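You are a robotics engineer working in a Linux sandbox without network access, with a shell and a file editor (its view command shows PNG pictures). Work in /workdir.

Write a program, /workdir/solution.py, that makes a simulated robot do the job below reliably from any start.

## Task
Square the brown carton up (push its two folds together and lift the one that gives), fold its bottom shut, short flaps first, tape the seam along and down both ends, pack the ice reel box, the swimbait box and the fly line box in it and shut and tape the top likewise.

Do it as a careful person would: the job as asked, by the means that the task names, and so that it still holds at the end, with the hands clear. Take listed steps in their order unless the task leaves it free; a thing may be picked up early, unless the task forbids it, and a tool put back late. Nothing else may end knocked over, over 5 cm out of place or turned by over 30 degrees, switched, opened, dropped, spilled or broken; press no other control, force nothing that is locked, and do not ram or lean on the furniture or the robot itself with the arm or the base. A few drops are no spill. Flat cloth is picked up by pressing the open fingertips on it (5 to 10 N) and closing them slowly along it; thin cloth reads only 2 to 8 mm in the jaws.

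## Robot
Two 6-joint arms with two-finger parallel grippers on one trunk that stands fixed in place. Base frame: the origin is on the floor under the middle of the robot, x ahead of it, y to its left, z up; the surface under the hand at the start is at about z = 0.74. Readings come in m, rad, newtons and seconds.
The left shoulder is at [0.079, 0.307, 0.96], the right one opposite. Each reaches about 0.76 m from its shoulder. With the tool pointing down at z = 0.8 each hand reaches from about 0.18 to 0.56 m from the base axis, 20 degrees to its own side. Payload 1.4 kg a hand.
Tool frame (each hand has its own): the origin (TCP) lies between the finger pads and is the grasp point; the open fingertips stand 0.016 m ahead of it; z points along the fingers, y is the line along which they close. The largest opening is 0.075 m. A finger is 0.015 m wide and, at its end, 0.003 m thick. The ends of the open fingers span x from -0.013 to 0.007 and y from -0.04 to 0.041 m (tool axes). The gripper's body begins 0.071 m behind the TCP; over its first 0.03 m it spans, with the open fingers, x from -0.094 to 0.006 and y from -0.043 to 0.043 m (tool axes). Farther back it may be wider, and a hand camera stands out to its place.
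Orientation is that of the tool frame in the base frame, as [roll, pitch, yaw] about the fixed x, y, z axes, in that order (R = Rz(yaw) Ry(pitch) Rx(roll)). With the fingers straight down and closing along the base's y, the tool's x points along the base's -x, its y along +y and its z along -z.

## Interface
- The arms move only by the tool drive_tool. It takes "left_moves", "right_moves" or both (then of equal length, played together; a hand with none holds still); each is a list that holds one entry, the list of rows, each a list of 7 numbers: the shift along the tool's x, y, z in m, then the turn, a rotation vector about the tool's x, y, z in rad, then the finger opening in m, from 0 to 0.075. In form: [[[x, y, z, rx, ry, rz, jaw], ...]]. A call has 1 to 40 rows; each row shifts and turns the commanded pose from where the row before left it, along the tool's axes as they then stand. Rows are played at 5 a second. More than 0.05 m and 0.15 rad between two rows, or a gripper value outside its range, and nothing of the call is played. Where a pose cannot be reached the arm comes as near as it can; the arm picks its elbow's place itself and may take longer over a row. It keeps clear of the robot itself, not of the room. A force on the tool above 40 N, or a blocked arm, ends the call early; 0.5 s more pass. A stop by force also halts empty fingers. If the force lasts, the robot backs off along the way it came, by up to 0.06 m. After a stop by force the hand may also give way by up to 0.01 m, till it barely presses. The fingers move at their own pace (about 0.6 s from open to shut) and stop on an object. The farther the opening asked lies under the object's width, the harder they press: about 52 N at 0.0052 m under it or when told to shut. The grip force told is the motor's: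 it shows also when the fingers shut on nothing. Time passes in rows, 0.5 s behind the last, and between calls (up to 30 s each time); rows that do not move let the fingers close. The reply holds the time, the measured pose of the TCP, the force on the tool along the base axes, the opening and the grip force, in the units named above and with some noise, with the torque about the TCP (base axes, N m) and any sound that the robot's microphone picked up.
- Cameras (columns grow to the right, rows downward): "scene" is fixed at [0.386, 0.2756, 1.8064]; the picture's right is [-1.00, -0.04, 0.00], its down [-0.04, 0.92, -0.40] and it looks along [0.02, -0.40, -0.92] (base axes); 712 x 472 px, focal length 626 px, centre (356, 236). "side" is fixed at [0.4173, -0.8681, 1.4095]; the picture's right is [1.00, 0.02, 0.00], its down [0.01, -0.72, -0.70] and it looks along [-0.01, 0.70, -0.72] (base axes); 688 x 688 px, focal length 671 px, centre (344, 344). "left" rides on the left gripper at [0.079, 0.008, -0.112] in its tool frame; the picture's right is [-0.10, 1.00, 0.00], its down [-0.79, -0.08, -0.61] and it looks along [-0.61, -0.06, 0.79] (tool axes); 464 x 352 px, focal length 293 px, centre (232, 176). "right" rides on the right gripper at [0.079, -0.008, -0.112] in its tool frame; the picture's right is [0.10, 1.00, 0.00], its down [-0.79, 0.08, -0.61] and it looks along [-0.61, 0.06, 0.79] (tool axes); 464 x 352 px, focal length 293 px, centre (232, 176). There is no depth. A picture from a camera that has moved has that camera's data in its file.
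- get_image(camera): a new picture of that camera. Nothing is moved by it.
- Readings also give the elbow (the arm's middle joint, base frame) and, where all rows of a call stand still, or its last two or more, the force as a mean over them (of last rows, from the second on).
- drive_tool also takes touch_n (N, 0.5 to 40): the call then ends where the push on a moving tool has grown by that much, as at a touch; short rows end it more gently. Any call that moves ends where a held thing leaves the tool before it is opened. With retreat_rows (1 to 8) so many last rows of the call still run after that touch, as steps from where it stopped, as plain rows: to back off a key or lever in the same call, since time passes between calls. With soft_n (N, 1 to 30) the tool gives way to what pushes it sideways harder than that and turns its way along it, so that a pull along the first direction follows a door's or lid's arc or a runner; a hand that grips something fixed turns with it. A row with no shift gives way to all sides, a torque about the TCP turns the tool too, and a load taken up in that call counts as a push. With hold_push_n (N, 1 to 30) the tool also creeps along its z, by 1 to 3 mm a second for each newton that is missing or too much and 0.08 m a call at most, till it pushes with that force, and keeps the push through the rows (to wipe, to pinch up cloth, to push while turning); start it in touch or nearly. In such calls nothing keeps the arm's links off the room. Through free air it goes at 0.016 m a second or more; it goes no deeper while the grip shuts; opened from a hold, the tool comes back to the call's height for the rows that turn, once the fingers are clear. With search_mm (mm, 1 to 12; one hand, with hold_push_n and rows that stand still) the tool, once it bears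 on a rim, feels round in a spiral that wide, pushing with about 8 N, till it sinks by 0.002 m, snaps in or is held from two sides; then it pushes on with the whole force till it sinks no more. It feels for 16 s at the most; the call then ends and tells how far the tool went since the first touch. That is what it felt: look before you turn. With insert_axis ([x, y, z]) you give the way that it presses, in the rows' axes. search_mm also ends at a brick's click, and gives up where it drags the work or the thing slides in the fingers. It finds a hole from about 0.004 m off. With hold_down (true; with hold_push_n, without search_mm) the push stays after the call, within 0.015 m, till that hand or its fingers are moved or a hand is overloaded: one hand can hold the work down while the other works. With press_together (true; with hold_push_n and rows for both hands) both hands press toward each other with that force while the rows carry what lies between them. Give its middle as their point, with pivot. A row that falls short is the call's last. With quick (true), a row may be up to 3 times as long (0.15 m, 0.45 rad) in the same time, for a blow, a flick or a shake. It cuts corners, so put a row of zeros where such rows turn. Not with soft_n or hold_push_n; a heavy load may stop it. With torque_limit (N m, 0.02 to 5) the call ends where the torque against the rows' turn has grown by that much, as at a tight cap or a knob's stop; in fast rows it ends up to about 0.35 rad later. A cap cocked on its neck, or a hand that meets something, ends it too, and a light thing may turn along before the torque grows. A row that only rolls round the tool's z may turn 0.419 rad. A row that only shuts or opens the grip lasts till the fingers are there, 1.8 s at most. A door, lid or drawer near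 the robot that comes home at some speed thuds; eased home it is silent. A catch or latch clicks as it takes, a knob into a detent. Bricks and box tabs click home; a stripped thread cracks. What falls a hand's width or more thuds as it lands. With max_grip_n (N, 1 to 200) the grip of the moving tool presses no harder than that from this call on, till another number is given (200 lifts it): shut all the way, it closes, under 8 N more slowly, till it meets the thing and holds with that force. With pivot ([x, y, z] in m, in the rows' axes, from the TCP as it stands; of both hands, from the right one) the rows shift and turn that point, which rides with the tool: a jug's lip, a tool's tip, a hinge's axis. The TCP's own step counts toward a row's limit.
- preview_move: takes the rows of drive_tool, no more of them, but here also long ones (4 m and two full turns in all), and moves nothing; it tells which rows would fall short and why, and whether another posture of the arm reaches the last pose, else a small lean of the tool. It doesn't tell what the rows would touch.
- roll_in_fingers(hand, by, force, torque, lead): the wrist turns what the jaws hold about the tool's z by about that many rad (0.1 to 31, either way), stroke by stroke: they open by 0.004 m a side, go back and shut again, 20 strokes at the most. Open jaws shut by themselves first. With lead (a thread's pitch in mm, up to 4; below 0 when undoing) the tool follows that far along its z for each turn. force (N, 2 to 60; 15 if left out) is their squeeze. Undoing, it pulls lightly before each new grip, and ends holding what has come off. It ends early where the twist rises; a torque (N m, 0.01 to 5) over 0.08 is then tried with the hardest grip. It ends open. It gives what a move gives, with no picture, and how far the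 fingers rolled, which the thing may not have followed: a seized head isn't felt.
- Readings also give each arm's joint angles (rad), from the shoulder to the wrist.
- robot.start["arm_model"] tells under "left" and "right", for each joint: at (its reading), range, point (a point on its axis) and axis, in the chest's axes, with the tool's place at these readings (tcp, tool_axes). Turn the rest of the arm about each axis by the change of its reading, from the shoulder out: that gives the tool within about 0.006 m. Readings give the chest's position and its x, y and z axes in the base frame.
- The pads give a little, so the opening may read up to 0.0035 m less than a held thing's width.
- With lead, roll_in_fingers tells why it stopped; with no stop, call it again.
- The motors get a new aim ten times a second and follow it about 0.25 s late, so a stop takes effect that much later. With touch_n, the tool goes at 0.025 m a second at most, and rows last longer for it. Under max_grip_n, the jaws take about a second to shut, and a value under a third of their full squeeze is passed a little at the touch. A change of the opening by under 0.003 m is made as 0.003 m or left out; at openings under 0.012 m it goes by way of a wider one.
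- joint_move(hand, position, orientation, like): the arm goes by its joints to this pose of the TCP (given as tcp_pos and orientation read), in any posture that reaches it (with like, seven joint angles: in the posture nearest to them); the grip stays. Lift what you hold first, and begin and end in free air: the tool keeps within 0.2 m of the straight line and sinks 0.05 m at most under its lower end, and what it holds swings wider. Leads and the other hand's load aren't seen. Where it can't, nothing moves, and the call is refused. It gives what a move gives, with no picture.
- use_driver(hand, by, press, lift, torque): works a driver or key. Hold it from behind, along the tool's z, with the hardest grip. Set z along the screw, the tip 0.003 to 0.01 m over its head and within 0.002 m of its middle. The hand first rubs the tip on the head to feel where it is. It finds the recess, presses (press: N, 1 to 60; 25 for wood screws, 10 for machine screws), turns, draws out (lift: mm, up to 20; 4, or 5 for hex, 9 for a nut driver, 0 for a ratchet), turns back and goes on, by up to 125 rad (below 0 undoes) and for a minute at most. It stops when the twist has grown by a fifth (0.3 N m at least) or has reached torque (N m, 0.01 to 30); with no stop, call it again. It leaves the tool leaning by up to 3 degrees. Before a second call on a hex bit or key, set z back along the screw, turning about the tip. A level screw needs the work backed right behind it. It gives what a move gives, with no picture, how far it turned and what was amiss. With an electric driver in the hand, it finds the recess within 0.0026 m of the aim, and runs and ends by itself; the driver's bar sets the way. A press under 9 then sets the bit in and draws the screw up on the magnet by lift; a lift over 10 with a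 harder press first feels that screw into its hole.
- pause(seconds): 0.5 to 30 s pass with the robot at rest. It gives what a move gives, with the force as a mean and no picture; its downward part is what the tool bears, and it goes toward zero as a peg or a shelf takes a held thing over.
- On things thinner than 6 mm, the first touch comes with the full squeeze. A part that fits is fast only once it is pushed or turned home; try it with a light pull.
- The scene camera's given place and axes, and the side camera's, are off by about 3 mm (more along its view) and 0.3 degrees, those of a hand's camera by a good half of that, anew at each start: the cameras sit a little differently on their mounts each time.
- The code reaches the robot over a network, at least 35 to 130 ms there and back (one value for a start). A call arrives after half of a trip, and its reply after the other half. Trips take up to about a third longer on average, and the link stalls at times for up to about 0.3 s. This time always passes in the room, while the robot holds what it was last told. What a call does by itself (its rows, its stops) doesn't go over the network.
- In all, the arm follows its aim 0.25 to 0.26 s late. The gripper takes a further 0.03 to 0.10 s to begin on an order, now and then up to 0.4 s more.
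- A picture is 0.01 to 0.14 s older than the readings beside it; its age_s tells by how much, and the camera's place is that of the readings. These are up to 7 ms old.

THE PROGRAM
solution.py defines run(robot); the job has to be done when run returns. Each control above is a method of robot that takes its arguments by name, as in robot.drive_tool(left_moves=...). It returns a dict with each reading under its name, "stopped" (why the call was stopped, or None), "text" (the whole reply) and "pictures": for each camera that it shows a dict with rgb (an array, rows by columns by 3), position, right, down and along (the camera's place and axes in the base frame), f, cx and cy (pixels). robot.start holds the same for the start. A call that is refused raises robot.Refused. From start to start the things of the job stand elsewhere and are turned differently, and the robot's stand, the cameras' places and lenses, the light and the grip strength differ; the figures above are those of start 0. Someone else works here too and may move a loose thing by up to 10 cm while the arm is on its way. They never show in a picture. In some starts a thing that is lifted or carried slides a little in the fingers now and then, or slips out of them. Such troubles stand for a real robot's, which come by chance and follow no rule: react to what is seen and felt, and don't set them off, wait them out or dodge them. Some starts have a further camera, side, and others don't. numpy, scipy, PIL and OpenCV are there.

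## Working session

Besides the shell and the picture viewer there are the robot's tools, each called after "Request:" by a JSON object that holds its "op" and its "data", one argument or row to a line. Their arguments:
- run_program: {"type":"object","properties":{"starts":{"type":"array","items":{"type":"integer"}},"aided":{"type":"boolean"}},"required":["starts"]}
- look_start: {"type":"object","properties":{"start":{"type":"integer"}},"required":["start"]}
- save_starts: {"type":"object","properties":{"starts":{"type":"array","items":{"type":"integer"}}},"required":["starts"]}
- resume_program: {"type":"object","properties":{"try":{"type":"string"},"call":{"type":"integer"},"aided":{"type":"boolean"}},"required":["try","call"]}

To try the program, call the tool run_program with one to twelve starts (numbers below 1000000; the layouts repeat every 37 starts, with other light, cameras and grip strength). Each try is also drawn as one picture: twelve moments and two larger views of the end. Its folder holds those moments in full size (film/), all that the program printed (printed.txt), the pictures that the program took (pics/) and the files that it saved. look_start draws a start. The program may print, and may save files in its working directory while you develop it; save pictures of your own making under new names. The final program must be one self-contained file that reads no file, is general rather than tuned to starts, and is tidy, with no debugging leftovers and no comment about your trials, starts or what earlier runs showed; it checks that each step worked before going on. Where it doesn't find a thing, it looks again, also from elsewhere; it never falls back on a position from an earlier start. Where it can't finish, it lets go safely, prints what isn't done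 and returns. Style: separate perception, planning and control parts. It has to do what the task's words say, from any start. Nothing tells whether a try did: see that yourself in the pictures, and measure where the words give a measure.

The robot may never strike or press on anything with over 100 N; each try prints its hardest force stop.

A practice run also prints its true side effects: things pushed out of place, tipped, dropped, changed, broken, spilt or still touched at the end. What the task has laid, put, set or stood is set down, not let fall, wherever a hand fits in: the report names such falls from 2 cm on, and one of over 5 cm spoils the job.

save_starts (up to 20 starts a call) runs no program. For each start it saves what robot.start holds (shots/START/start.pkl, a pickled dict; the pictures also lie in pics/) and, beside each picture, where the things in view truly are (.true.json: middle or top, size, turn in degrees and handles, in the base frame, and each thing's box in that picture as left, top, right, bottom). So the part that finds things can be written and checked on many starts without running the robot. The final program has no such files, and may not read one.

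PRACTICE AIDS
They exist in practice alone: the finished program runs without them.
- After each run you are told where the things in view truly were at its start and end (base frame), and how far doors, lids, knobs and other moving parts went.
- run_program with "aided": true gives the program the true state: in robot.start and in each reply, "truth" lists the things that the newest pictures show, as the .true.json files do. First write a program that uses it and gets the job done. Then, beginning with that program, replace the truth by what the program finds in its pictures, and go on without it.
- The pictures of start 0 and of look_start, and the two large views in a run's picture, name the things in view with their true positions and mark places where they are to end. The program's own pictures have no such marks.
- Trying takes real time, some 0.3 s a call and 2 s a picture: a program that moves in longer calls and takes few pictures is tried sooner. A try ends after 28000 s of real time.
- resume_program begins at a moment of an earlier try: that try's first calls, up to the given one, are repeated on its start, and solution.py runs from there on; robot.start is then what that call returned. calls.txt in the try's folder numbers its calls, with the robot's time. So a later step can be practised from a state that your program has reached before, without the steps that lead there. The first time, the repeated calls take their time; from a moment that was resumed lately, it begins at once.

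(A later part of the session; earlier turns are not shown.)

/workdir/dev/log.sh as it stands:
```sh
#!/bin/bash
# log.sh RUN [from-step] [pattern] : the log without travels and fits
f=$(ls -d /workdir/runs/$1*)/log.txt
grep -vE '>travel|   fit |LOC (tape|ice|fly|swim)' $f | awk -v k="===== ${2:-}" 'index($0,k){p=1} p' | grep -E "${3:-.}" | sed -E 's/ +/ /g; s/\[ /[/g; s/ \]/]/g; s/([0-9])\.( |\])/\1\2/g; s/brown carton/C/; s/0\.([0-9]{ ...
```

```bash
cd /workdir && dev/log.sh 048_start7 5 | head -90
```

```text
[136 250s] ===== 5 folding the bottoms short flaps real=1
[140 256s] LOC C (.361,-.187,.867,-72) [sc, si, ri] err[-0.2 1.7 1] +0.5d lean-3.5 up[-2 0 0 -1] w86 b 1 0 0 0 t 0 0 0 0 @.436,-.170,.866 y107 t90
[141 258s] pinch:2311 | r[.315 -.084 0.96] e[0 0 -3] 0.9d F[1 0 0] g30 w86 b 1 0 0 0 t 0 0 0 0 @.436,-.170,.866 y107 t90
[142 260s] fingers right 2.6mm 55.9N
[143 262s] pinch_carry:2321 | r[.336 -0.12 0.96] e[-1 -1 -4] 1.1d F[-1 -1 0] g3 f6:rbf-5 w87 b 1 -1 0 0 t 0 0 1 0 @.480,-.140,.867 y134 t89
[144 263s] pinch_carry:2322 | r[.336 -0.12 0.96] e[0 -1 -3] 1.0d F[0 0 1] g3 f6:rbf-6 w87 b 1 -1 0 0 t 0 0 1 0 @.480,-.140,.866 y134 t90
[145 265s] fingers right 29.6mm 0.0N
[146 266s] pinch_carry:2325 | r[.325 -.129 1.016] e[1 1 -4] 0.8d F[0 0 -1] g30 w87 b 1 -1 0 0 t 0 0 1 0 @.478,-.141,.866 y134 t90
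[152 272s] LOC C (.422,-.192,.867,-46) [ri, sc, si] err[1.8 0.5 1] -0.3d lean-1.9 up[2 2 0 -3] w87 b 1 -1 0 0 t 0 0 1 0 @.478,-.141,.866 y134 t90
[159 285s] find C 446 581 0.77 4
[159 285s] LOC C (.422,-.189,.867,-46) [sc, si, le, ri] err[2.9 0.4 1] -0.0d lean-4.5 up[3 1 0 0] w87 b 1 -1 0 0 t 0 0 1 0? @.478,-.141,.866 y134 t90
[160 289s] pinch:2311 | l[.428 -.086 .977] e[-3 1 1] 0.5d F[-1 0 1] g30 w87 b 1 -1 0 0 t 0 0 1 0 @.478,-.141,.866 y134 t90
[161 290s] fingers left 2.6mm 55.9N
[162 292s] fold:2368 | l[.429 -.088 .977] e[-9 9 -11] 4.2d F[-1 2 2] g3 f4:fbf-7 | r[.513 -.292 .969] e[7 -5 0] 1.8d F[0 -1 1] g0 f5:lbf-4 w86 b 6 -1 0 0 t 0 0 1 0 @.476,-.146,.866 y133 t90
[163 294s] fold:2368 | l[0.43 -.087 .977] e[-9 8 -11] 3.9d F[-1 1 4] g3 f7:fbf-8 | r[0.5 -.274 .965] e[12 -3 1] 2.7d F[3 -2 6] g0 f5:lbf-4 w82 b 19 -1 0 0 t 0 0 1 0 @.476,-.146,.866 y133 t90
[164 295s] fold:2368 | l[0.43 -.087 .977] e[-7 7 -9] 3.3d F[-2 5 0] g3 f7:fbf-7 | r[.495 -.267 .963] e[21 -9 11] 5.8d F[1 -6 14] g0 f5:lbf-7 w81 b 26 -1 -1 0 t 0 0 2 0 @.477,-.146,.867 y133 t90
[165 296s] fold:2368 | l[0.43 -.087 .976] e[-5 6 -7] 2.5d F[0 4 3] g3 f4:fbf-6 | r[.494 -.263 .961] e[25 -11 17] 7.4d F[-2 -6 20] g0 f5:lbf-8 w81 b 29 -1 -2 0 t 0 0 3 -1 @.477,-.145,.866 y133 t90
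[166 297s] fold:2368 | l[.431 -.085 .977] e[-2 4 -3] 2.2d F[0 5 -1] g3 f2:fbf-6 | r[.494 -.261 .955] e[31 -13 21] 9.2d F[-1 -8 21] g0 f5:lbf-7 w80 b 29 -1 -2 0 t 0 0 5 -4 @.478,-.143,.866 y134 t90
[167 298s] fold:2368 | l[.432 -.084 .976] e[2 3 0] 2.9d F[3 6 0] g3 f1:fbf-5 | r[.498 -.256 .954] e[38 -13 30] 11.5d F[-3 -9 28] g0 f5:lbf-8 w79 b 30 -1 -3 0 t 0 0 9 -8 @.481,-.140,.866 y135 t90
[168 299s] fold:2368 | l[.435 -0.08 .975] e[7 4 3] 4.5d F[5 5 0] g3 f1:fbf-4 | r[.505 -.249 .952] e[47 -11 39] 13.9d F[-7 -6 34] g0 f5:lbf-9 w78 b 30 -1 -4 0 t -1 0 16 -8? @.485,-.135,.864 y137 t90
[169 304s] pause (4,) w78 b 31 -1 -4 0 t -1 0 17 -8? @.485,-.135,.864 y137 t90
[170 305s] fold:2371 | l[.434 -0.08 .975] e[4 7 -1] 4.5d F[1 8 1] g3 f1:fbf-5 | r[.503 -0.25 .953] e[38 -12 28] 11.3d F[-2 -6 22] g0 f5:lbf-7 w78 b 32 -1 -4 0 t -1 0 15 -8? @.483,-.136,.865 y137 t90
[171 306s] fold:2371 | l[.432 -.082 .975] e[2 5 0] 4.0d F[0 7 2] g3 f1:fbf-5 | r[.502 -.253 .958] e[30 -7 21] 8.7d F[-3 -3 20] g0 f5:lbf-9 w79 b 32 -1 -4 0 t -1 0 12 -11 @.481,-.138,.865 y136 t90
[172 307s] fold:2371 | l[0.43 -.084 .976] e[0 3 0] 2.8d F[-1 6 3] g3 f0:fbf-6 | r[.498 -.257 0.96] e[19 -4 11] 5.5d F[-2 -2 12] g0 f5:lbf-5 w80 b 32 -1 -3 0 t -1 0 7 -6 @.478,-.141,.866 y135 t90
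[173 308s] fingers left 30.0mm 0.1N
[174 310s] fold:2373 | l[.418 -.075 1.02] e[0 -1 -3] 0.3d F[0 0 -1] g30 | r[.481 -.256 .985] e[1 -2 -4] 0.7d F[0 -1 0] g0 w84 b 17 -1 -1 0 t -1 0 6 -4 @.453,-.120,.866 y134 t90
[177 310s] find C 266 370 0.72 3
[177 310s] find C 257 370 0.69 3
[184 320s] LOC C (.393,-.171,.867,-45) [le, ri, sc, si] err[-0.1 -2.4 1] +0.1d lean-5.7 up[4 0 -4 3] w84 b 17 -1 -1 0 t -1 0 6 -4 @.453,-.120,.866 y134 t90
[184 320s] FLAPS (.393,-.171,.867,-45) err[-0.1 -2.6 1] -0.0d lean-5.7 up[15 0 -4 3] w84 b 17 -1 -1 0 t -1 0 6 -4 @.453,-.120,.866 y134 t90
[193 337s] find C 292 403 0.72 4
[193 337s] LOC C (.393,-.172,.867,-46) [sc, si, le, ri] err[0.1 -4.4 1] -0.5d lean-6.0 up[14 -2 1 2] w84 b 17 -1 -1 0 t -1 0? 6? -4 @.453,-.120,.866 y134 t90
[194 341s] pinch:2311 | l[.405 -.068 .976] e[-2 2 1] 0.6d F[1 0 -1] g30 w84 b 17 -1 -1 0 t -1 0? 6? -4 @.453,-.120,.866 y134 t90
[195 343s] fingers left 2.6mm 56.4N
[196 345s] fold:2368 | l[.409 -.073 0.98] e[-6 7 -8] 2.8d F[-2 2 -1] g3 f2:fbf-7 | r[.449 -0.25 .976] e[3 -2 -1] 0.9d F[-2 0 0] g0 f1:lbf-2 w74 b 18 -1 -4 0 t -1 0? 6? -4 @.452,-.133,.872 y133 t90
[197 346s] fold:2368 | l[.409 -.073 .979] e[-5 6 -7] 2.5d F[-2 2 -1] g3 f7:fbf-8 | r[.442 -.243 .971] e[3 -3 -1] 1.0d F[3 -2 1] g0 f1:lbf-3 w69 b 18 -1 -4 0 t -1 0? 6? -4 @.452,-.132,.872 y133 t90
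[198 347s] fold:2368 | l[.407 -0.07 .976] e[-5 7 -8] 2.8d F[-2 3 -1] g3 f7:fbf-7 | r[0.44 -.239 .962] e[8 -7 -1] 2.6d F[2 -3 0] g0 f1:lbf-4 w68 b 18 -1 -4 0 t -1 0? 6? -3 @.449,-.127,.867 y134 t90
[199 348s] fold:2368 | l[.406 -.068 .976] e[-4 7 -6] 2.5d F[-1 4 1] g3 f2:fbf-7 | r[.439 -.236 .954] e[15 -10 4] 4.5d F[2 -5 4] g0 f1:lbf-5 w67 b 18 -1 -5 0 t -1 0? 6? -2 @.449,-.124,.866 y134 t90
[200 350s] fold:2368 | l[.406 -.067 .975] e[-3 6 -3] 1.9d F[-2 6 -1] g3 f1:fbf-5 | r[0.44 -.233 .946] e[21 -11 9] 5.8d F[3 -6 8] g0 f5:lbf-6 w66 b 18 -1 -5 0 t -1 0? 6? -4 @.449,-.123,.867 y135 t90
[201 351s] fold:2368 | l[.408 -.064 .974] e[1 5 -1] 2.5d F[-1 6 -2] g3 f1:fbf-5 | r[.449 -.231 .944] e[31 -10 21] 9.1d F[0 -8 15] g0 f5:lbf-6 w64 b 18 -1 -6 0 t -2 0? 6? -9 @.452,-.119,.865 y136 t90
[202 352s] fold:2368 | l[0.41 -.061 .975] e[6 6 3] 3.2d F[5 4 5] g3 f1:fbf-5 | r[.453 -.225 .937] e[32 -1 27] 9.4d F[-3 -4 30] g0 P8:bbf-1 f5:lbf-7 P8:lbf-3 w63 b 19 -1 -6 0 t -2 0? 6? -18 @.457,-.114,.866 y137 t91
[203 357s] pause (4,) w62 b 19 -1 -7 0 t -2 0? 6? -21 @.458,-.113,.866 y138 t91
[204 358s] fold:2371 | l[0.41 -.062 .975] e[4 8 0] 3.6d F[-2 9 4] g3 f1:fbf-5 | r[.456 -.223 .944] e[29 -5 20] 8.6d F[0 -7 12] g0 f5:lbf-6 w62 b 19 -1 -7 0 t -2 0? 6? -20 @.457,-.114,.866 y138 t91
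[205 359s] fold:2371 | l[.406 -.066 .976] e[-1 4 0] 2.8d F[-1 6 1] g3 f0:fbf-6 | r[.447 -0.23 .947] e[18 -11 10] 5.8d F[2 -5 3] g0 f5:lbf-5 w64 b 19 -1 -6 0 t -2 0? 6? -9 @.451,-.121,.867 y136 t90
[206 360s] fold:2371 | l[.405 -.067 .976] e[-2 3 0] 1.7d F[-2 3 2] g3 f4:fbf-7 | r[.439 -.232 0.95] e[5 -8 0] 2.8d F[0 -2 -1] g0 f0:lbf-6 w65 b 18 -1 -6 0 t -2 0? 6? -8 @.448,-.124,.867 y135 t90
[207 361s] fingers left 29.6mm 0.1N
[208 363s] fold:2373 | l[.397 -.056 1.02] e[-1 0 -3] 0.4d F[0 0 0] g30 | r[.453 -0.25 1.008] e[-1 1 -2] 0.4d F[-1 0 -1] g0 w73 b 18 -1 -3 0 t -2 0? 6? -8 @.441,-.105,.866 y134 t90
[211 363s] find C 209 358 0.58 3
[211 363s] find C 191 373 0.51 3
[217 370s] find C 286 502 0.57 4
[217 370s] find C 295 506 0.58 4
[217 370s] LOC C (.375,-.139,.867,-47) [le, ri, sc, si] err[1.8 1.2 1] -1.1d lean-15.9 up[21 1 -3 2] w73 b 18 -1 -3 0 t -2 0 5 -8 @.441,-.105,.866 y134 t90
[217 370s] FLAPS (.375,-.140,.867,-47) err[1.7 1.3 1] -1.1d lean-15.4 up[21 1 -3 2] w73 b 18 -1 -3 0 t -2 0 5 -8 @.441,-.105,.866 y134 t90
[221 378s] LOC C (.372,-.147,.867,-45) [sc, si, ri] err[-1.9 -4.7 1] +0.9d lean-16.4 up[21 -1 -3 2] w73 b 18 -1 -3 0 t -2 0 5 -8 @.441,-.105,.866 y134 t90
[222 381s] pinch:2311 | r[.429 -.217 .958] e[-3 0 -1] 0.1d F[-1 1 0] g30 w73 b 18 -1 -3 0 t -2 0 5 -8 @.441,-.105,.866 y134 t90
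[223 383s] fingers right 2.6mm 56.1N
[224 385s] pinch_carry:2321 | r[0.48 -.259 .958] e[-4 1 -3] 0.8d F[-2 0 -1] g3 f1:lbf-3 w77 b 20 -1 -2 0 t -1 0 5 -8 @.493,-.143,.867 y133 t90
[225 386s] pinch_carry:2322 | r[.481 -0.26 .957] e[-3 1 -2] 1.0d F[-2 1 0] g3 f1:lbf-3 w77 b 20 -1 -2 0 t -1 0 5 -8 @.493,-.144,.866 y133 t90
[226 387s] fingers right 29.6mm 0.0N
[227 389s] pinch_carry:2325 | r[.451 -.247 1.03] e[0 0 -1] 0.9d F[0 0 0] g30 w77 b 17 -1 -2 0 t -1 0 5 -8 @.493,-.144,.866 y133 t90
[233 394s] find C 254 403 0.63 3
[233 394s] LOC C (.429,-.182,.867,-47) [ri, sc, si] err[1.9 1.1 1] -0.2d lean-12.3 up[21 0 -1 -3] w77 b 17 -1 -2 0 t -1 0 5 -8 @.493,-.144,.866 y133 t90
[239 404s] find C 247 411 0.60 4
[239 404s] LOC C (.427,-.184,.867,-46) [sc, si, le, ri] err[0.5 -1.2 1] +1.4d lean-14.4 up[18 -1 -4 -1] w77 b 17 -1 -2 0 t -1 0? 5? -8 @.493,-.144,.866 y133 t90
[240 409s] pinch:2311 | l[.329 -.195 .976] e[-1 1 3] 0.4d F[0 2 0] g30 w77 b 17 -1 -2 0 t -1 0? 5? -8 @.492,-.144,.866 y133 t90
[241 410s] fingers left 2.6mm 55.9N
[242 412s] fold:2368 | l[.328 -.199 .976] e[-5 5 -7] 2.2d F[0 2 0] g3 f7:bbf-7 | r[.502 -.247 .971] e[3 -3 -1] 1.0d F[0 -1 -1] g0 f0:lbf-4 w88 b 18 -1 -2 -3 t -1 0? 5? -7 @.469,-.134,.867 y133 t90
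[243 414s] fold:2368 | l[.328 -.198 .975] e[-4 5 -7] 1.9d F[0 -1 1] g3 f7:bbf-8 | r[.495 -.238 .964] e[4 -3 -1] 1.3d F[1 0 0] g0 f0:lbf-3 w93 b 22 -1 -2 -2 t -1 0? 5? -7 @.460,-.122,.867 y133 t90
[244 414s] fold:2368 | l[.329 -.198 .975] e[-3 4 -6] 1.6d F[0 0 3] g3 f7:bbf-7 | r[0.49 -.229 .955] e[5 -1 1] 1.7d F[2 -1 1] g0 f0:lbf-3 w99 b 23 -1 -2 -2 t -1 0? 5? -7 @.448,-.110,.866 y133 t90
[245 416s] fold:2368 | l[.329 -.197 .975] e[-2 3 -3] 1.0d F[-1 0 0] g3 f7:bbf-6 | r[0.49 -.225 .946] e[8 0 3] 2.5d F[2 -1 4] g0 f0:lbf-3 w100 b 26 -1 -2 -2 t -1 0? 5? -8 @.444,-.107,.866 y134 t90
[246 416s] fold:2368 | l[.329 -.195 .975] e[-2 2 0] 0.5d F[-2 2 0] g3 f7:bbf-7 | r[.493 -.223 .938] e[12 1 6] 3.3d F[4 -2 4] g0 f0:lbf-4 w100 b 29 -1 -2 -3 t -1 0? 5? -8 @.445,-.105,.867 y134 t90
[247 418s] fold:2368 | l[.329 -.195 .974] e[-1 1 2] 0.4d F[-2 0 2] g3 f7:bbf-7 | r[.497 -.222 0.93] e[15 2 9] 4.3d F[2 -2 6] g0 f0:lbf-5 P8:lbf+3 w100 b 31 -1 -2 -3 t -1 0? 5? -8 @.445,-.105,.866 y134 t90
[248 419s] fold:2368 | l[0.33 -.194 .974] e[1 -1 5] 1.0d F[-2 2 0] g3 f7:bbf-6 | r[.502 -.224 .921] e[17 3 12] 4.8d F[2 -1 7] g0 f1:lw-3 f0:lbf-5 w99 b 33 -1 -2 -4 t -1 0? 5? -8 @.446,-.105,.866 y134 t90
[249 423s] pause (4,) w99 b 34 -1 -2 -4 t -1 0? 5? -8 @.446,-.105,.866 y134 t90
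[250 424s] fold:2371 | l[0.33 -.194 .975] e[0 2 2] 0.7d F[-2 -1 2] g3 f7:bbf-5 | r[0.5 -.222 .925] e[10 -3 1] 2.7d F[3 -1 0] g0 f1:lw-2 f0:lbf-4 w100 b 33 -1 -2 -4 t -1 0? 5? -8 @.445,-.103,.866 y134 t90
[251 425s] fold:2371 | l[.329 -.194 .974] e[-1 2 1] 0.5d F[-2 1 1] g3 f7:bbf-6 | r[.495 -.222 .933] e[4 -2 -3] 1.1d F[1 0 0] g0 f0:lbf-3 P8:lbf+3 w101 b 30 -1 -2 -4 t -1 0? 5? -8 @.443,-.102,.867 y134 t90
[252 426s] fold:2371 | l[.329 -.194 .974] e[-1 2 1] 0.4d F[-1 1 1] g3 f7:bbf-6 | r[.495 -.225 .944] e[2 -1 -3] 0.6d F[0 0 -1] g0 w103 b 23 -1 -2 -3 t -1 0? 5? -8 @.438,-.099,.867 y134 t90
[253 428s] fingers left 29.6mm 0.1N
[254 429s] fold:2373 | l[.273 -.142 1.017] e[0 0 -1] 0.6d F[1 -1 0] g30 | r[0.51 -.252 1.005] e[0 0 -1] 0.3d F[-2 1 -1] g0 w99 b 17 -1 -1 -2 t -1 0? 5? -8 @.437,-.099,.866 y134 t90
[257 429s] find C 101 290 0.35 3
[257 429s] find C 150 321 0.47 3
[263 440s] find C 192 595 0.32 4
[263 440s] find C 182 589 0.31 4
[263 440s] find C 333 580 0.57 4
[263 440s] find C 325 573 0.57 4
[263 440s] FOUND C (.390,-.161,.867,-45) err[-0.4 -0.2 1] +0.7d lean-8.3 up[18 0 -5 -1] w99 b 17 -1 -1 -2 t -1 0 5 -8 @.437,-.099,.866 y134 t90
[263 440s] LOC C (.390,-.161,.867,-45) [le, ri, sc, si] err[-0.4 -0.2 1] +0.7d lean-8.3 up[18 0 -5 -1] w99 b 17 -1 -1 -2 t -1 0 5 -8 @.437,-.099,.866 y134 t90
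[263 440s] FLAPS (.390,-.160,.867,-45) err[-0.3 0.5 0.8] +0.5d lean-8.4 up[-2 92 -6 -10] w99 b 17 -1 -1 -2 t -1 0 5 -8 @.437,-.099,.866 y134 t90
PRINT trying again: the arms find no way to move the carton
[268 461s] LOC C (.390,-.160,.867,-46) [sc, si] err[-0.1 0 0.8] +0.2d lean-8.2 up[-2 92 -6 -10] w99? b 17 -1? -1? -2 t -1? 0? 5? -8 @.437,-.099,.866 y134 t90
```

View /workdir/runs/048_start7/film.png

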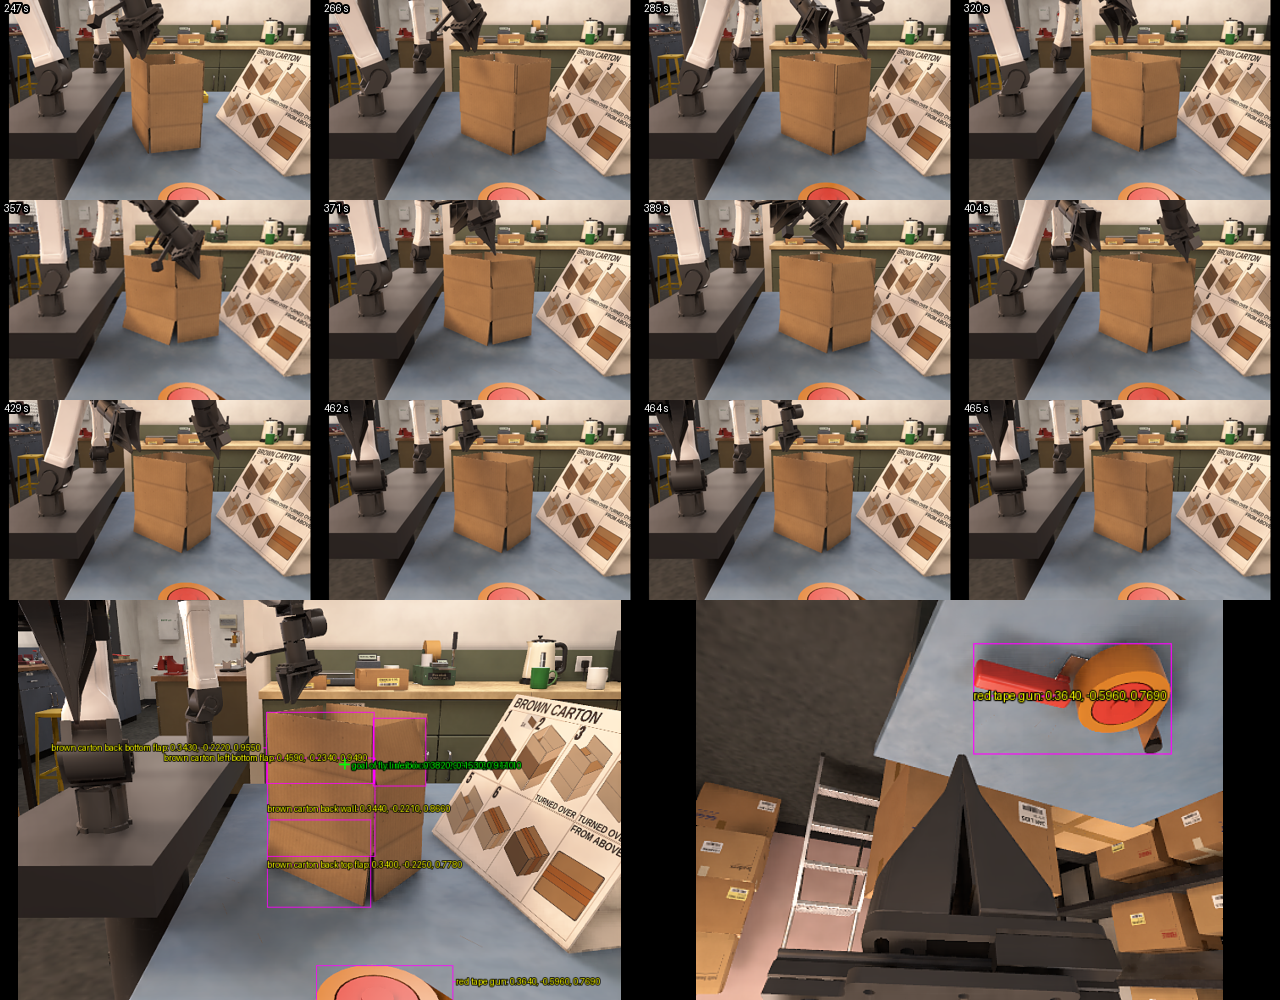

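```bash
cd /workdir && dev/log.sh 046_start7 5 'fold|FLAPS|crease|pinch' | head -40; echo; dev/log.sh 047_start7 5 'fold|FLAPS|crease' | head -50; ls runs/048_start7/film
```

```text
[136 250s] ===== 5 folding the bottoms short flaps real=1
[141 256s] pinch_carry:2194 | r[.316 -.085 0.96] e[1 -1 -3] 0.8d F[0 0 0] g30 w86 b 1 0 0 0 t 0 0 0 0 @.436,-.170,.866 y107 t90
[143 260s] pinch_carry:2196 | r[.335 -0.12 0.96] e[-1 -1 -4] 1.2d F[0 1 1] g3 f6:rbf-6 w87 b 1 -1 0 0 t 0 0 0 0 @.479,-.140,.867 y134 t89
[144 261s] pinch_carry:2197 | r[.336 -0.12 .959] e[0 -1 -3] 1.0d F[-1 0 0] g3 f6:rbf-6 w87 b 1 -1 0 0 t 0 0 2 0 @.480,-.139,.866 y134 t90
[146 264s] pinch_carry:2200 | r[.313 -.139 .997] e[1 1 -4] 0.8d F[0 1 -1] g30 w87 b 1 -1 0 0 t 0 0 2 0 @.479,-.140,.866 y134 t90
[166 289s] fold:2241 | r[.507 -.318 .978] e[24 -5 27] 9.0d F[1 0 14] g0 f6:lbf-6 w87 b 0 0 0 0 t 0 0? 1 0 @.486,-.143,.866 y141 t90
[167 291s] fold:2241 | r[.496 -.308 .977] e[24 -6 27] 8.7d F[0 0 15] g0 f6:lbf-6 w87 b 12 0 0 0 t 0 0? 1 0 @.486,-.143,.866 y141 t90
[168 292s] fold:2241 | r[.485 -.298 .974] e[16 -4 20] 6.3d F[0 1 11] g0 f6:lbf-4 w87 b 25 0 0 0 t 0 0? 1 0 @.486,-.144,.866 y141 t90
[169 293s] fold:2241 | r[.472 -.287 .961] e[9 -1 11] 3.5d F[1 0 5] g0 f5:lbf-4 w87 b 44 0 0 0 t 0 0 1 0 @.486,-.144,.866 y141 t90
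[170 294s] fold:2241 | r[.463 -.279 .949] e[6 0 6] 2.2d F[2 0 4] g0 f0:lbf-5 w87 b 56 0 0 0 t 0 0 1 0 @.486,-.144,.866 y141 t90
[171 295s] fold:2241 | r[.461 -.276 .943] e[12 -5 13] 4.5d F[2 -2 6] g0 f1:lbf-6 w87 b 63 0 0 0 t 0 0 1 0 @.486,-.144,.866 y141 t90
[172 296s] fold:2241 | r[.456 -.272 .935] e[11 -4 14] 4.7d F[3 -2 5] g0 f1:lbf-5 w87 b 75 0 0 0 t 0 0 1 0 @.483,-.142,.866 y141 t90
[173 297s] fold:2241 | r[.451 -.267 .924] e[11 -3 13] 4.3d F[2 -2 5] g0 f0:lbf-6 w87 b 90 0 0 0 t 0 0 1 0 @.479,-.138,.866 y141 t90
[174 298s] fold:2241 | r[.447 -.266 .913] e[11 -4 13] 4.3d F[1 0 5] g0 f1:lbf-4 w87 b 105 0 0 0 t 0 0 1 0 @.478,-.137,.866 y141 t90
[176 304s] fold:2244 | r[.456 -.268 .929] e[0 0 2] 1.0d F[0 0 1] g0 f0:lbf-4 w87 b 86 0 0 0 t 0 0 1 0 @.483,-.138,.866 y143 t90
[177 305s] fold:2244 | r[0.46 -0.27 .938] e[1 0 2] 1.1d F[0 -1 0] g0 f0:lbf-3 w87 b 73 0 0 0 t 0 0 1 0 @.484,-.138,.866 y143 t90
[178 306s] fold:2244 | r[.463 -.274 .946] e[1 0 1] 0.6d F[0 0 -1] g0 f0:lbf-3 w87 b 62 0 0 0 t 0 0 1 0 @.484,-.138,.866 y143 t90
[179 307s] fold:2244 | r[.467 -.277 .953] e[1 0 1] 0.5d F[0 0 -1] g0 w87 b 61 0 0 0 t 0 0 1 0 @.484,-.138,.866 y143 t90
[180 308s] fold:2244 | r[.471 -0.28 1] e[1 0 2] 0.7d F[-2 0 -1] g0 w87 b 61 0 0 0 t 0 0 1 0 @.484,-.138,.866 y143 t90
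[190 328s] crease:2254 | r[.488 -.281 .896] e[-1 0 5] 0.6d F[0 0 4] g60 f1:lbf-2 w87 b 124 0 0 0 t 0 0 1? 0 @.484,-.138,.866 y143 t90
 self.achieve(lambda: self.scene.carton.upper[index] > 84 * DEG, lambda: self.crease(index))
 File "solution.py", line 2255, in crease
 self.achieve(lambda: self.scene.carton.upper[index] > 84 * DEG, lambda: self.crease(index))
PRINT FAILED 5 folding the bottoms short flaps = old(s, *a, **k); after(s, r, *a, **k); return r

[136 250s] ===== 5 folding the bottoms short flaps real=1
[157 280s] fold:2315 | r[.526 -.295 .975] e[35 -3 31] 10.6d F[0 -2 17] g0 f5:lbf-8 w87 b -1 -1 0 0 t 0 0? 3 -1 @.481,-.140,.866 y134 t90
[158 282s] fold:2315 | r[.517 -.281 .974] e[35 -2 30] 10.3d F[-2 -2 18] g0 f5:lbf-8 w87 b 11 -1 0 0 t 0 0? 4 -2 @.482,-.139,.866 y134 t90
[159 283s] fold:2315 | r[.505 -.269 .969] e[24 1 20] 7.1d F[-1 1 12] g0 f5:lbf-6 w87 b 28 -1 0 0 t 0 0? 4 -2 @.482,-.139,.867 y134 t90
[160 284s] fold:2315 | r[.487 -.259 0.95] e[11 2 5] 2.5d F[2 0 4] g0 f5:lbf-3 w88 b 50 -1 0 0 t 0 0? 0 2 @.477,-.141,.866 y134 t90
[161 285s] fold:2315 | r[0.48 -.253 .941] e[8 0 2] 1.6d F[2 0 3] g0 f0:lbf-5 w88 b 60 -1 0 0 t 0 0? 0 2 @.475,-.140,.866 y134 t90
[162 286s] fold:2315 | r[.479 -.251 .936] e[16 -5 12] 5.2d F[1 -2 5] g0 f2:lbf-6 w88 b 64 -1 0 0 t 0 0? 1 1 @.476,-.140,.866 y134 t90
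[163 287s] fold:2315 | r[.477 -.248 .931] e[18 -5 15] 5.9d F[2 -3 7] g0 f1:lbf-6 w88 b 76 -1 0 0 t 0 0 1 1 @.475,-.139,.866 y134 t90
[164 288s] fold:2315 | r[.474 -.246 .922] e[20 -6 17] 6.2d F[2 -3 8] g0 f1:lbf-5 w89 b 92 -1 0 0 t 0 0 1 2 @.474,-.137,.866 y134 t90
[165 289s] fold:2315 | r[.473 -.245 .917] e[23 -8 21] 7.6d F[1 -3 10] g0 f1:lbf-6 w89 b 104 -1 0 0 t 0 0 1 1 @.474,-.137,.866 y134 t90
[167 295s] fold:2318 | r[.478 -.239 .924] e[2 -1 -3] 0.9d F[-2 0 1] g0 f1:lbf-3 w88 b 93 -1 0 0 t 0 0 1 1 @.483,-.138,.866 y136 t90
[168 296s] fold:2318 | r[0.48 -.242 .931] e[1 0 -4] 0.5d F[-1 0 0] g0 f0:lbf-4 w88 b 82 -1 0 0 t 0 0 1 1 @.483,-.138,.866 y136 t90
[169 297s] fold:2318 | r[.483 -.246 .939] e[1 -1 -5] 0.5d F[0 1 0] g0 f0:lbf-4 w88 b 71 -1 0 0 t 0 0 1 1 @.483,-.138,.866 y136 t90
[170 298s] fold:2318 | r[.486 -0.25 .947] e[0 -1 -5] 0.5d F[0 -1 0] g0 f0:lbf+1 w88 b 64 -1 0 0 t 0 0? 1 1 @.483,-.138,.866 y136 t90
[171 299s] fold:2318 | r[0.49 -.253 .991] e[1 0 -7] 0.6d F[-1 1 -2] g0 w88 b 64 -1 0 0 t 0 0? 1 1 @.483,-.138,.866 y136 t90
[182 310s] FLAPS (.428,-.189,.867,-45) err[2.4 -0.4 1] -1.4d lean-3.5 up[54 4 -1 -2] w88 b 64 -1 0 0 t 0 0 1 1 @.483,-.138,.866 y136 t90
[187 317s] crease:2327 | r[.471 -0.28 .896] e[-2 1 4] 0.6d F[0 0 3] g60 f1:lbf-4 w88 b 123 -1 0 0 t 0 0 1 1 @.483,-.138,.866 y136 t90
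[191 334s] crease:2331 | r[.469 -.281 1.022] e[0 1 0] 0.5d F[2 0 2] g60 w87 b 96 -1 0 0 t 0 0 1 1 @.482,-.138,.866 y138 t90
[200 341s] FLAPS (.429,-.189,.867,-42) err[2.4 2 1] +0.1d lean-4.3 up[67 4 1 -1] w87 b 96 -1 0 0 t 0 0 1 1 @.482,-.138,.866 y138 t90
[205 356s] crease:2327 | r[.483 -.274 .895] e[0 -1 3] 0.6d F[2 1 3] g60 f1:lbf-3 w87 b 126 -1 0 0 t 0 0 1 1 @.482,-.138,.866 y138 t90
[209 373s] crease:2331 | r[.477 -.276 1.02] e[-2 -1 -1] 0.6d F[1 0 0] g60 w87 b 102 -1 0 0 t 0 0 1 1 @.481,-.140,.866 y139 t90
[218 380s] FLAPS (.429,-.192,.867,-41) err[2.2 2.4 1] +0.2d lean-3.9 up[115 4 1 0] w87 b 102 -1 0 0 t 0 0 1 1 @.481,-.140,.866 y139 t90
[223 390s] fold:2315 | r[.341 -.082 .989] e[5 14 20] 7.0d F[-1 0 15] g0 f5:rbf-2 w87 b 102 1 0 0 t 0 0 2 0 @.482,-.139,.866 y139 t90
[224 392s] fold:2315 | r[.356 -.094 .986] e[5 12 17] 6.2d F[0 1 13] g0 f5:rbf-2 w87 b 102 15 0 0 t 0 0 3 -1 @.483,-.138,.866 y139 t90
[225 393s] fold:2315 | r[.366 -.104 .982] e[5 8 13] 4.4d F[0 0 8] g0 f5:rbf-2 w87 b 97 27 0 0 t 0 0 3 -1 @.483,-.138,.866 y139 t90
[226 394s] fold:2315 | r[.375 -.113 .972] e[6 6 10] 3.2d F[0 -1 6] g0 f5:rbf-2 w87 b 97 39 0 0 t 0 0 2 0 @.482,-.139,.866 y139 t90
[227 395s] fold:2315 | r[0.38 -.121 .955] e[6 4 7] 2.7d F[2 0 4] g0 f5:rbf-4 w87 b 97 52 0 0 t 0 0 1 1 @.481,-.140,.866 y139 t90
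[228 396s] fold:2315 | r[.375 -.127 0.94] e[0 5 5] 2.4d F[1 1 4] g0 f0:rbf-6 w87 b 97 53 0 0 t 0 0 1 1 @.489,-.152,.866 y138 t90
[229 397s] fold:2315 | r[.376 -.131 .929] e[1 7 5] 2.5d F[-2 1 5] g0 f1:rw+1 f0:rbf-6 w87 b 96 49 0 0 t 0 0 1 1 @.502,-.168,.866 y137 t90
[230 398s] fold:2315 | r[.381 -.132 .923] e[3 11 11] 4.2d F[-3 0 11] g0 f0:rw-2 f2:rbf-6 w87 b 89 50 0 0 t 0 0 2 -1 @.510,-.172,.866 y135 t90
[231 399s] fold:2315 | r[.392 -.125 0.92] e[11 22 21] 7.9d F[-5 1 17] g0 P6:bbf+2 f0:rw-2 f2:rbf-7 w89 b 89 53 0 0 t 0 0 12 -3 @.519,-.162,.865 y135 t90
[233 405s] fold:2318 | r[.396 -0.13 .925] e[0 3 1] 1.4d F[0 0 0] g0 f0:rw-1 f0:rbf-5 w90 b 89 50 0 0 t 0 0 1 -1 @.524,-.175,.866 y133 t90
[234 406s] fold:2318 | r[.391 -.127 .935] e[0 1 -1] 0.6d F[-1 0 0] g0 w89 b 89 38 0 0 t 0 0 1 -1 @.527,-.180,.866 y134 t90
[235 407s] fold:2318 | r[.387 -.123 .945] e[1 0 -1] 0.8d F[-1 0 0] g0 w89 b 89 33 0 0 t 0 0 1 -1 @.527,-.181,.866 y134 t90
[236 408s] fold:2318 | r[.384 -.119 .955] e[2 0 0] 1.3d F[-1 -1 0] g0 w89 b 89 32 0 0 t 0 0 1 -1 @.527,-.181,.866 y134 t90
[237 409s] fold:2318 | r[0.38 -.118 .998] e[0 -1 -2] 0.6d F[0 0 -1] g0 w89 b 89 29 0 0 t 0 0 1 -1 @.527,-.181,.866 y134 t90
[246 417s] FLAPS (.474,-.233,.867,-47) err[2.5 1 1] -0.4d lean-0.1 up[88 29 0 2] w89 b 89 29 0 0 t 0 0 1 -1 @.527,-.181,.866 y134 t90
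[269 451s] fold:2315 | r[.367 -.106 .963] e[3 4 2] 1.4d F[-1 -1 2] g0 f5:rbf-1 w88 b 89 35 0 0 t 0 0 1? 0 @.483,-.147,.866 y134 t90
[270 452s] fold:2315 | r[.371 -.112 .959] e[0 2 1] 0.5d F[-1 0 2] g0 f5:rbf-3 w87 b 89 41 0 0 t 0 0 1? 0 @.484,-.149,.866 y134 t90
[271 453s] fold:2315 | r[.376 -.118 .953] e[-1 2 1] 0.7d F[0 1 3] g0 f5:rbf-4 w88 b 89 48 0 0 t 0 0 1? 0 @.484,-.150,.866 y134 t90
[272 454s] fold:2315 | r[0.38 -.122 .946] e[-1 3 2] 1.2d F[-2 1 2] g0 f0:rbf-5 w87 b 89 54 0 0 t 0 0 1? 0 @.485,-.150,.866 y134 t90
[273 455s] fold:2315 | r[.382 -.123 .942] e[-1 7 5] 2.5d F[-1 2 4] g0 f5:rbf-6 w87 b 89 56 0 0 t 0 0 1? 0 @.488,-.153,.866 y134 t90
[274 456s] fold:2315 | r[.385 -.126 .938] e[0 8 6] 2.7d F[0 1 6] g0 f0:rbf-6 w87 b 89 57 0 0 t 0 0 1? 0 @.495,-.161,.866 y133 t90
[275 457s] fold:2315 | r[.387 -.127 .933] e[-1 11 9] 3.8d F[-1 2 6] g0 f0:rbf-5 w87 b 89 60 0 0 t 0 0 1? 0 @.500,-.167,.866 y133 t90
[276 458s] fold:2315 | r[.388 -.125 0.93] e[-1 16 14] 5.8d F[-4 2 12] g0 f1:rw+2 f2:rbf-6 w88 b 89 63 0 0 t 0 0 1? 0 @.501,-.167,.866 y133 t90
[277 459s] fold:2315 | r[.391 -.121 .928] e[0 22 20] 8.1d F[-4 2 16] g0 f1:rw0 f2:rbf-6 w88 b 89 66 0 0 t 0 0 1? -3 @.504,-.164,.866 y133 t90
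[279 465s] fold:2318 | r[.397 -.122 .931] e[-2 7 4] 2.7d F[-2 2 2] g0 f0:rbf-5 w91 b 89 63 0 0 t 0 0 1? -1 @.504,-.167,.866 y133 t90
[280 466s] fold:2318 | r[.396 -.124 .935] e[0 3 0] 0.8d F[-1 0 1] g0 f0:rbf-1 w88 b 89 58 0 0 t 0 0 1? -1 @.510,-.174,.866 y133 t90
[281 467s] fold:2318 | r[.394 -.121 .941] e[0 2 -2] 0.7d F[0 0 0] g0 f8:rbf+1 w88 b 89 52 0 0 t 0 0 1? -1 @.511,-.175,.866 y133 t90
[282 468s] fold:2318 | r[.392 -.119 .948] e[1 1 -1] 0.7d F[0 0 0] g0 f8:rbf-2 w88 b 89 46 0 0 t 0 0 1? -1 @.512,-.175,.866 y133 t90
00_247s.png
01_266s.png
02_285s.png
03_320s.png
04_357s.png
05_371s.png
06_389s.png
07_404s.png
08_429s.png
09_462s.png
10_464s.png
11_465s.png
```

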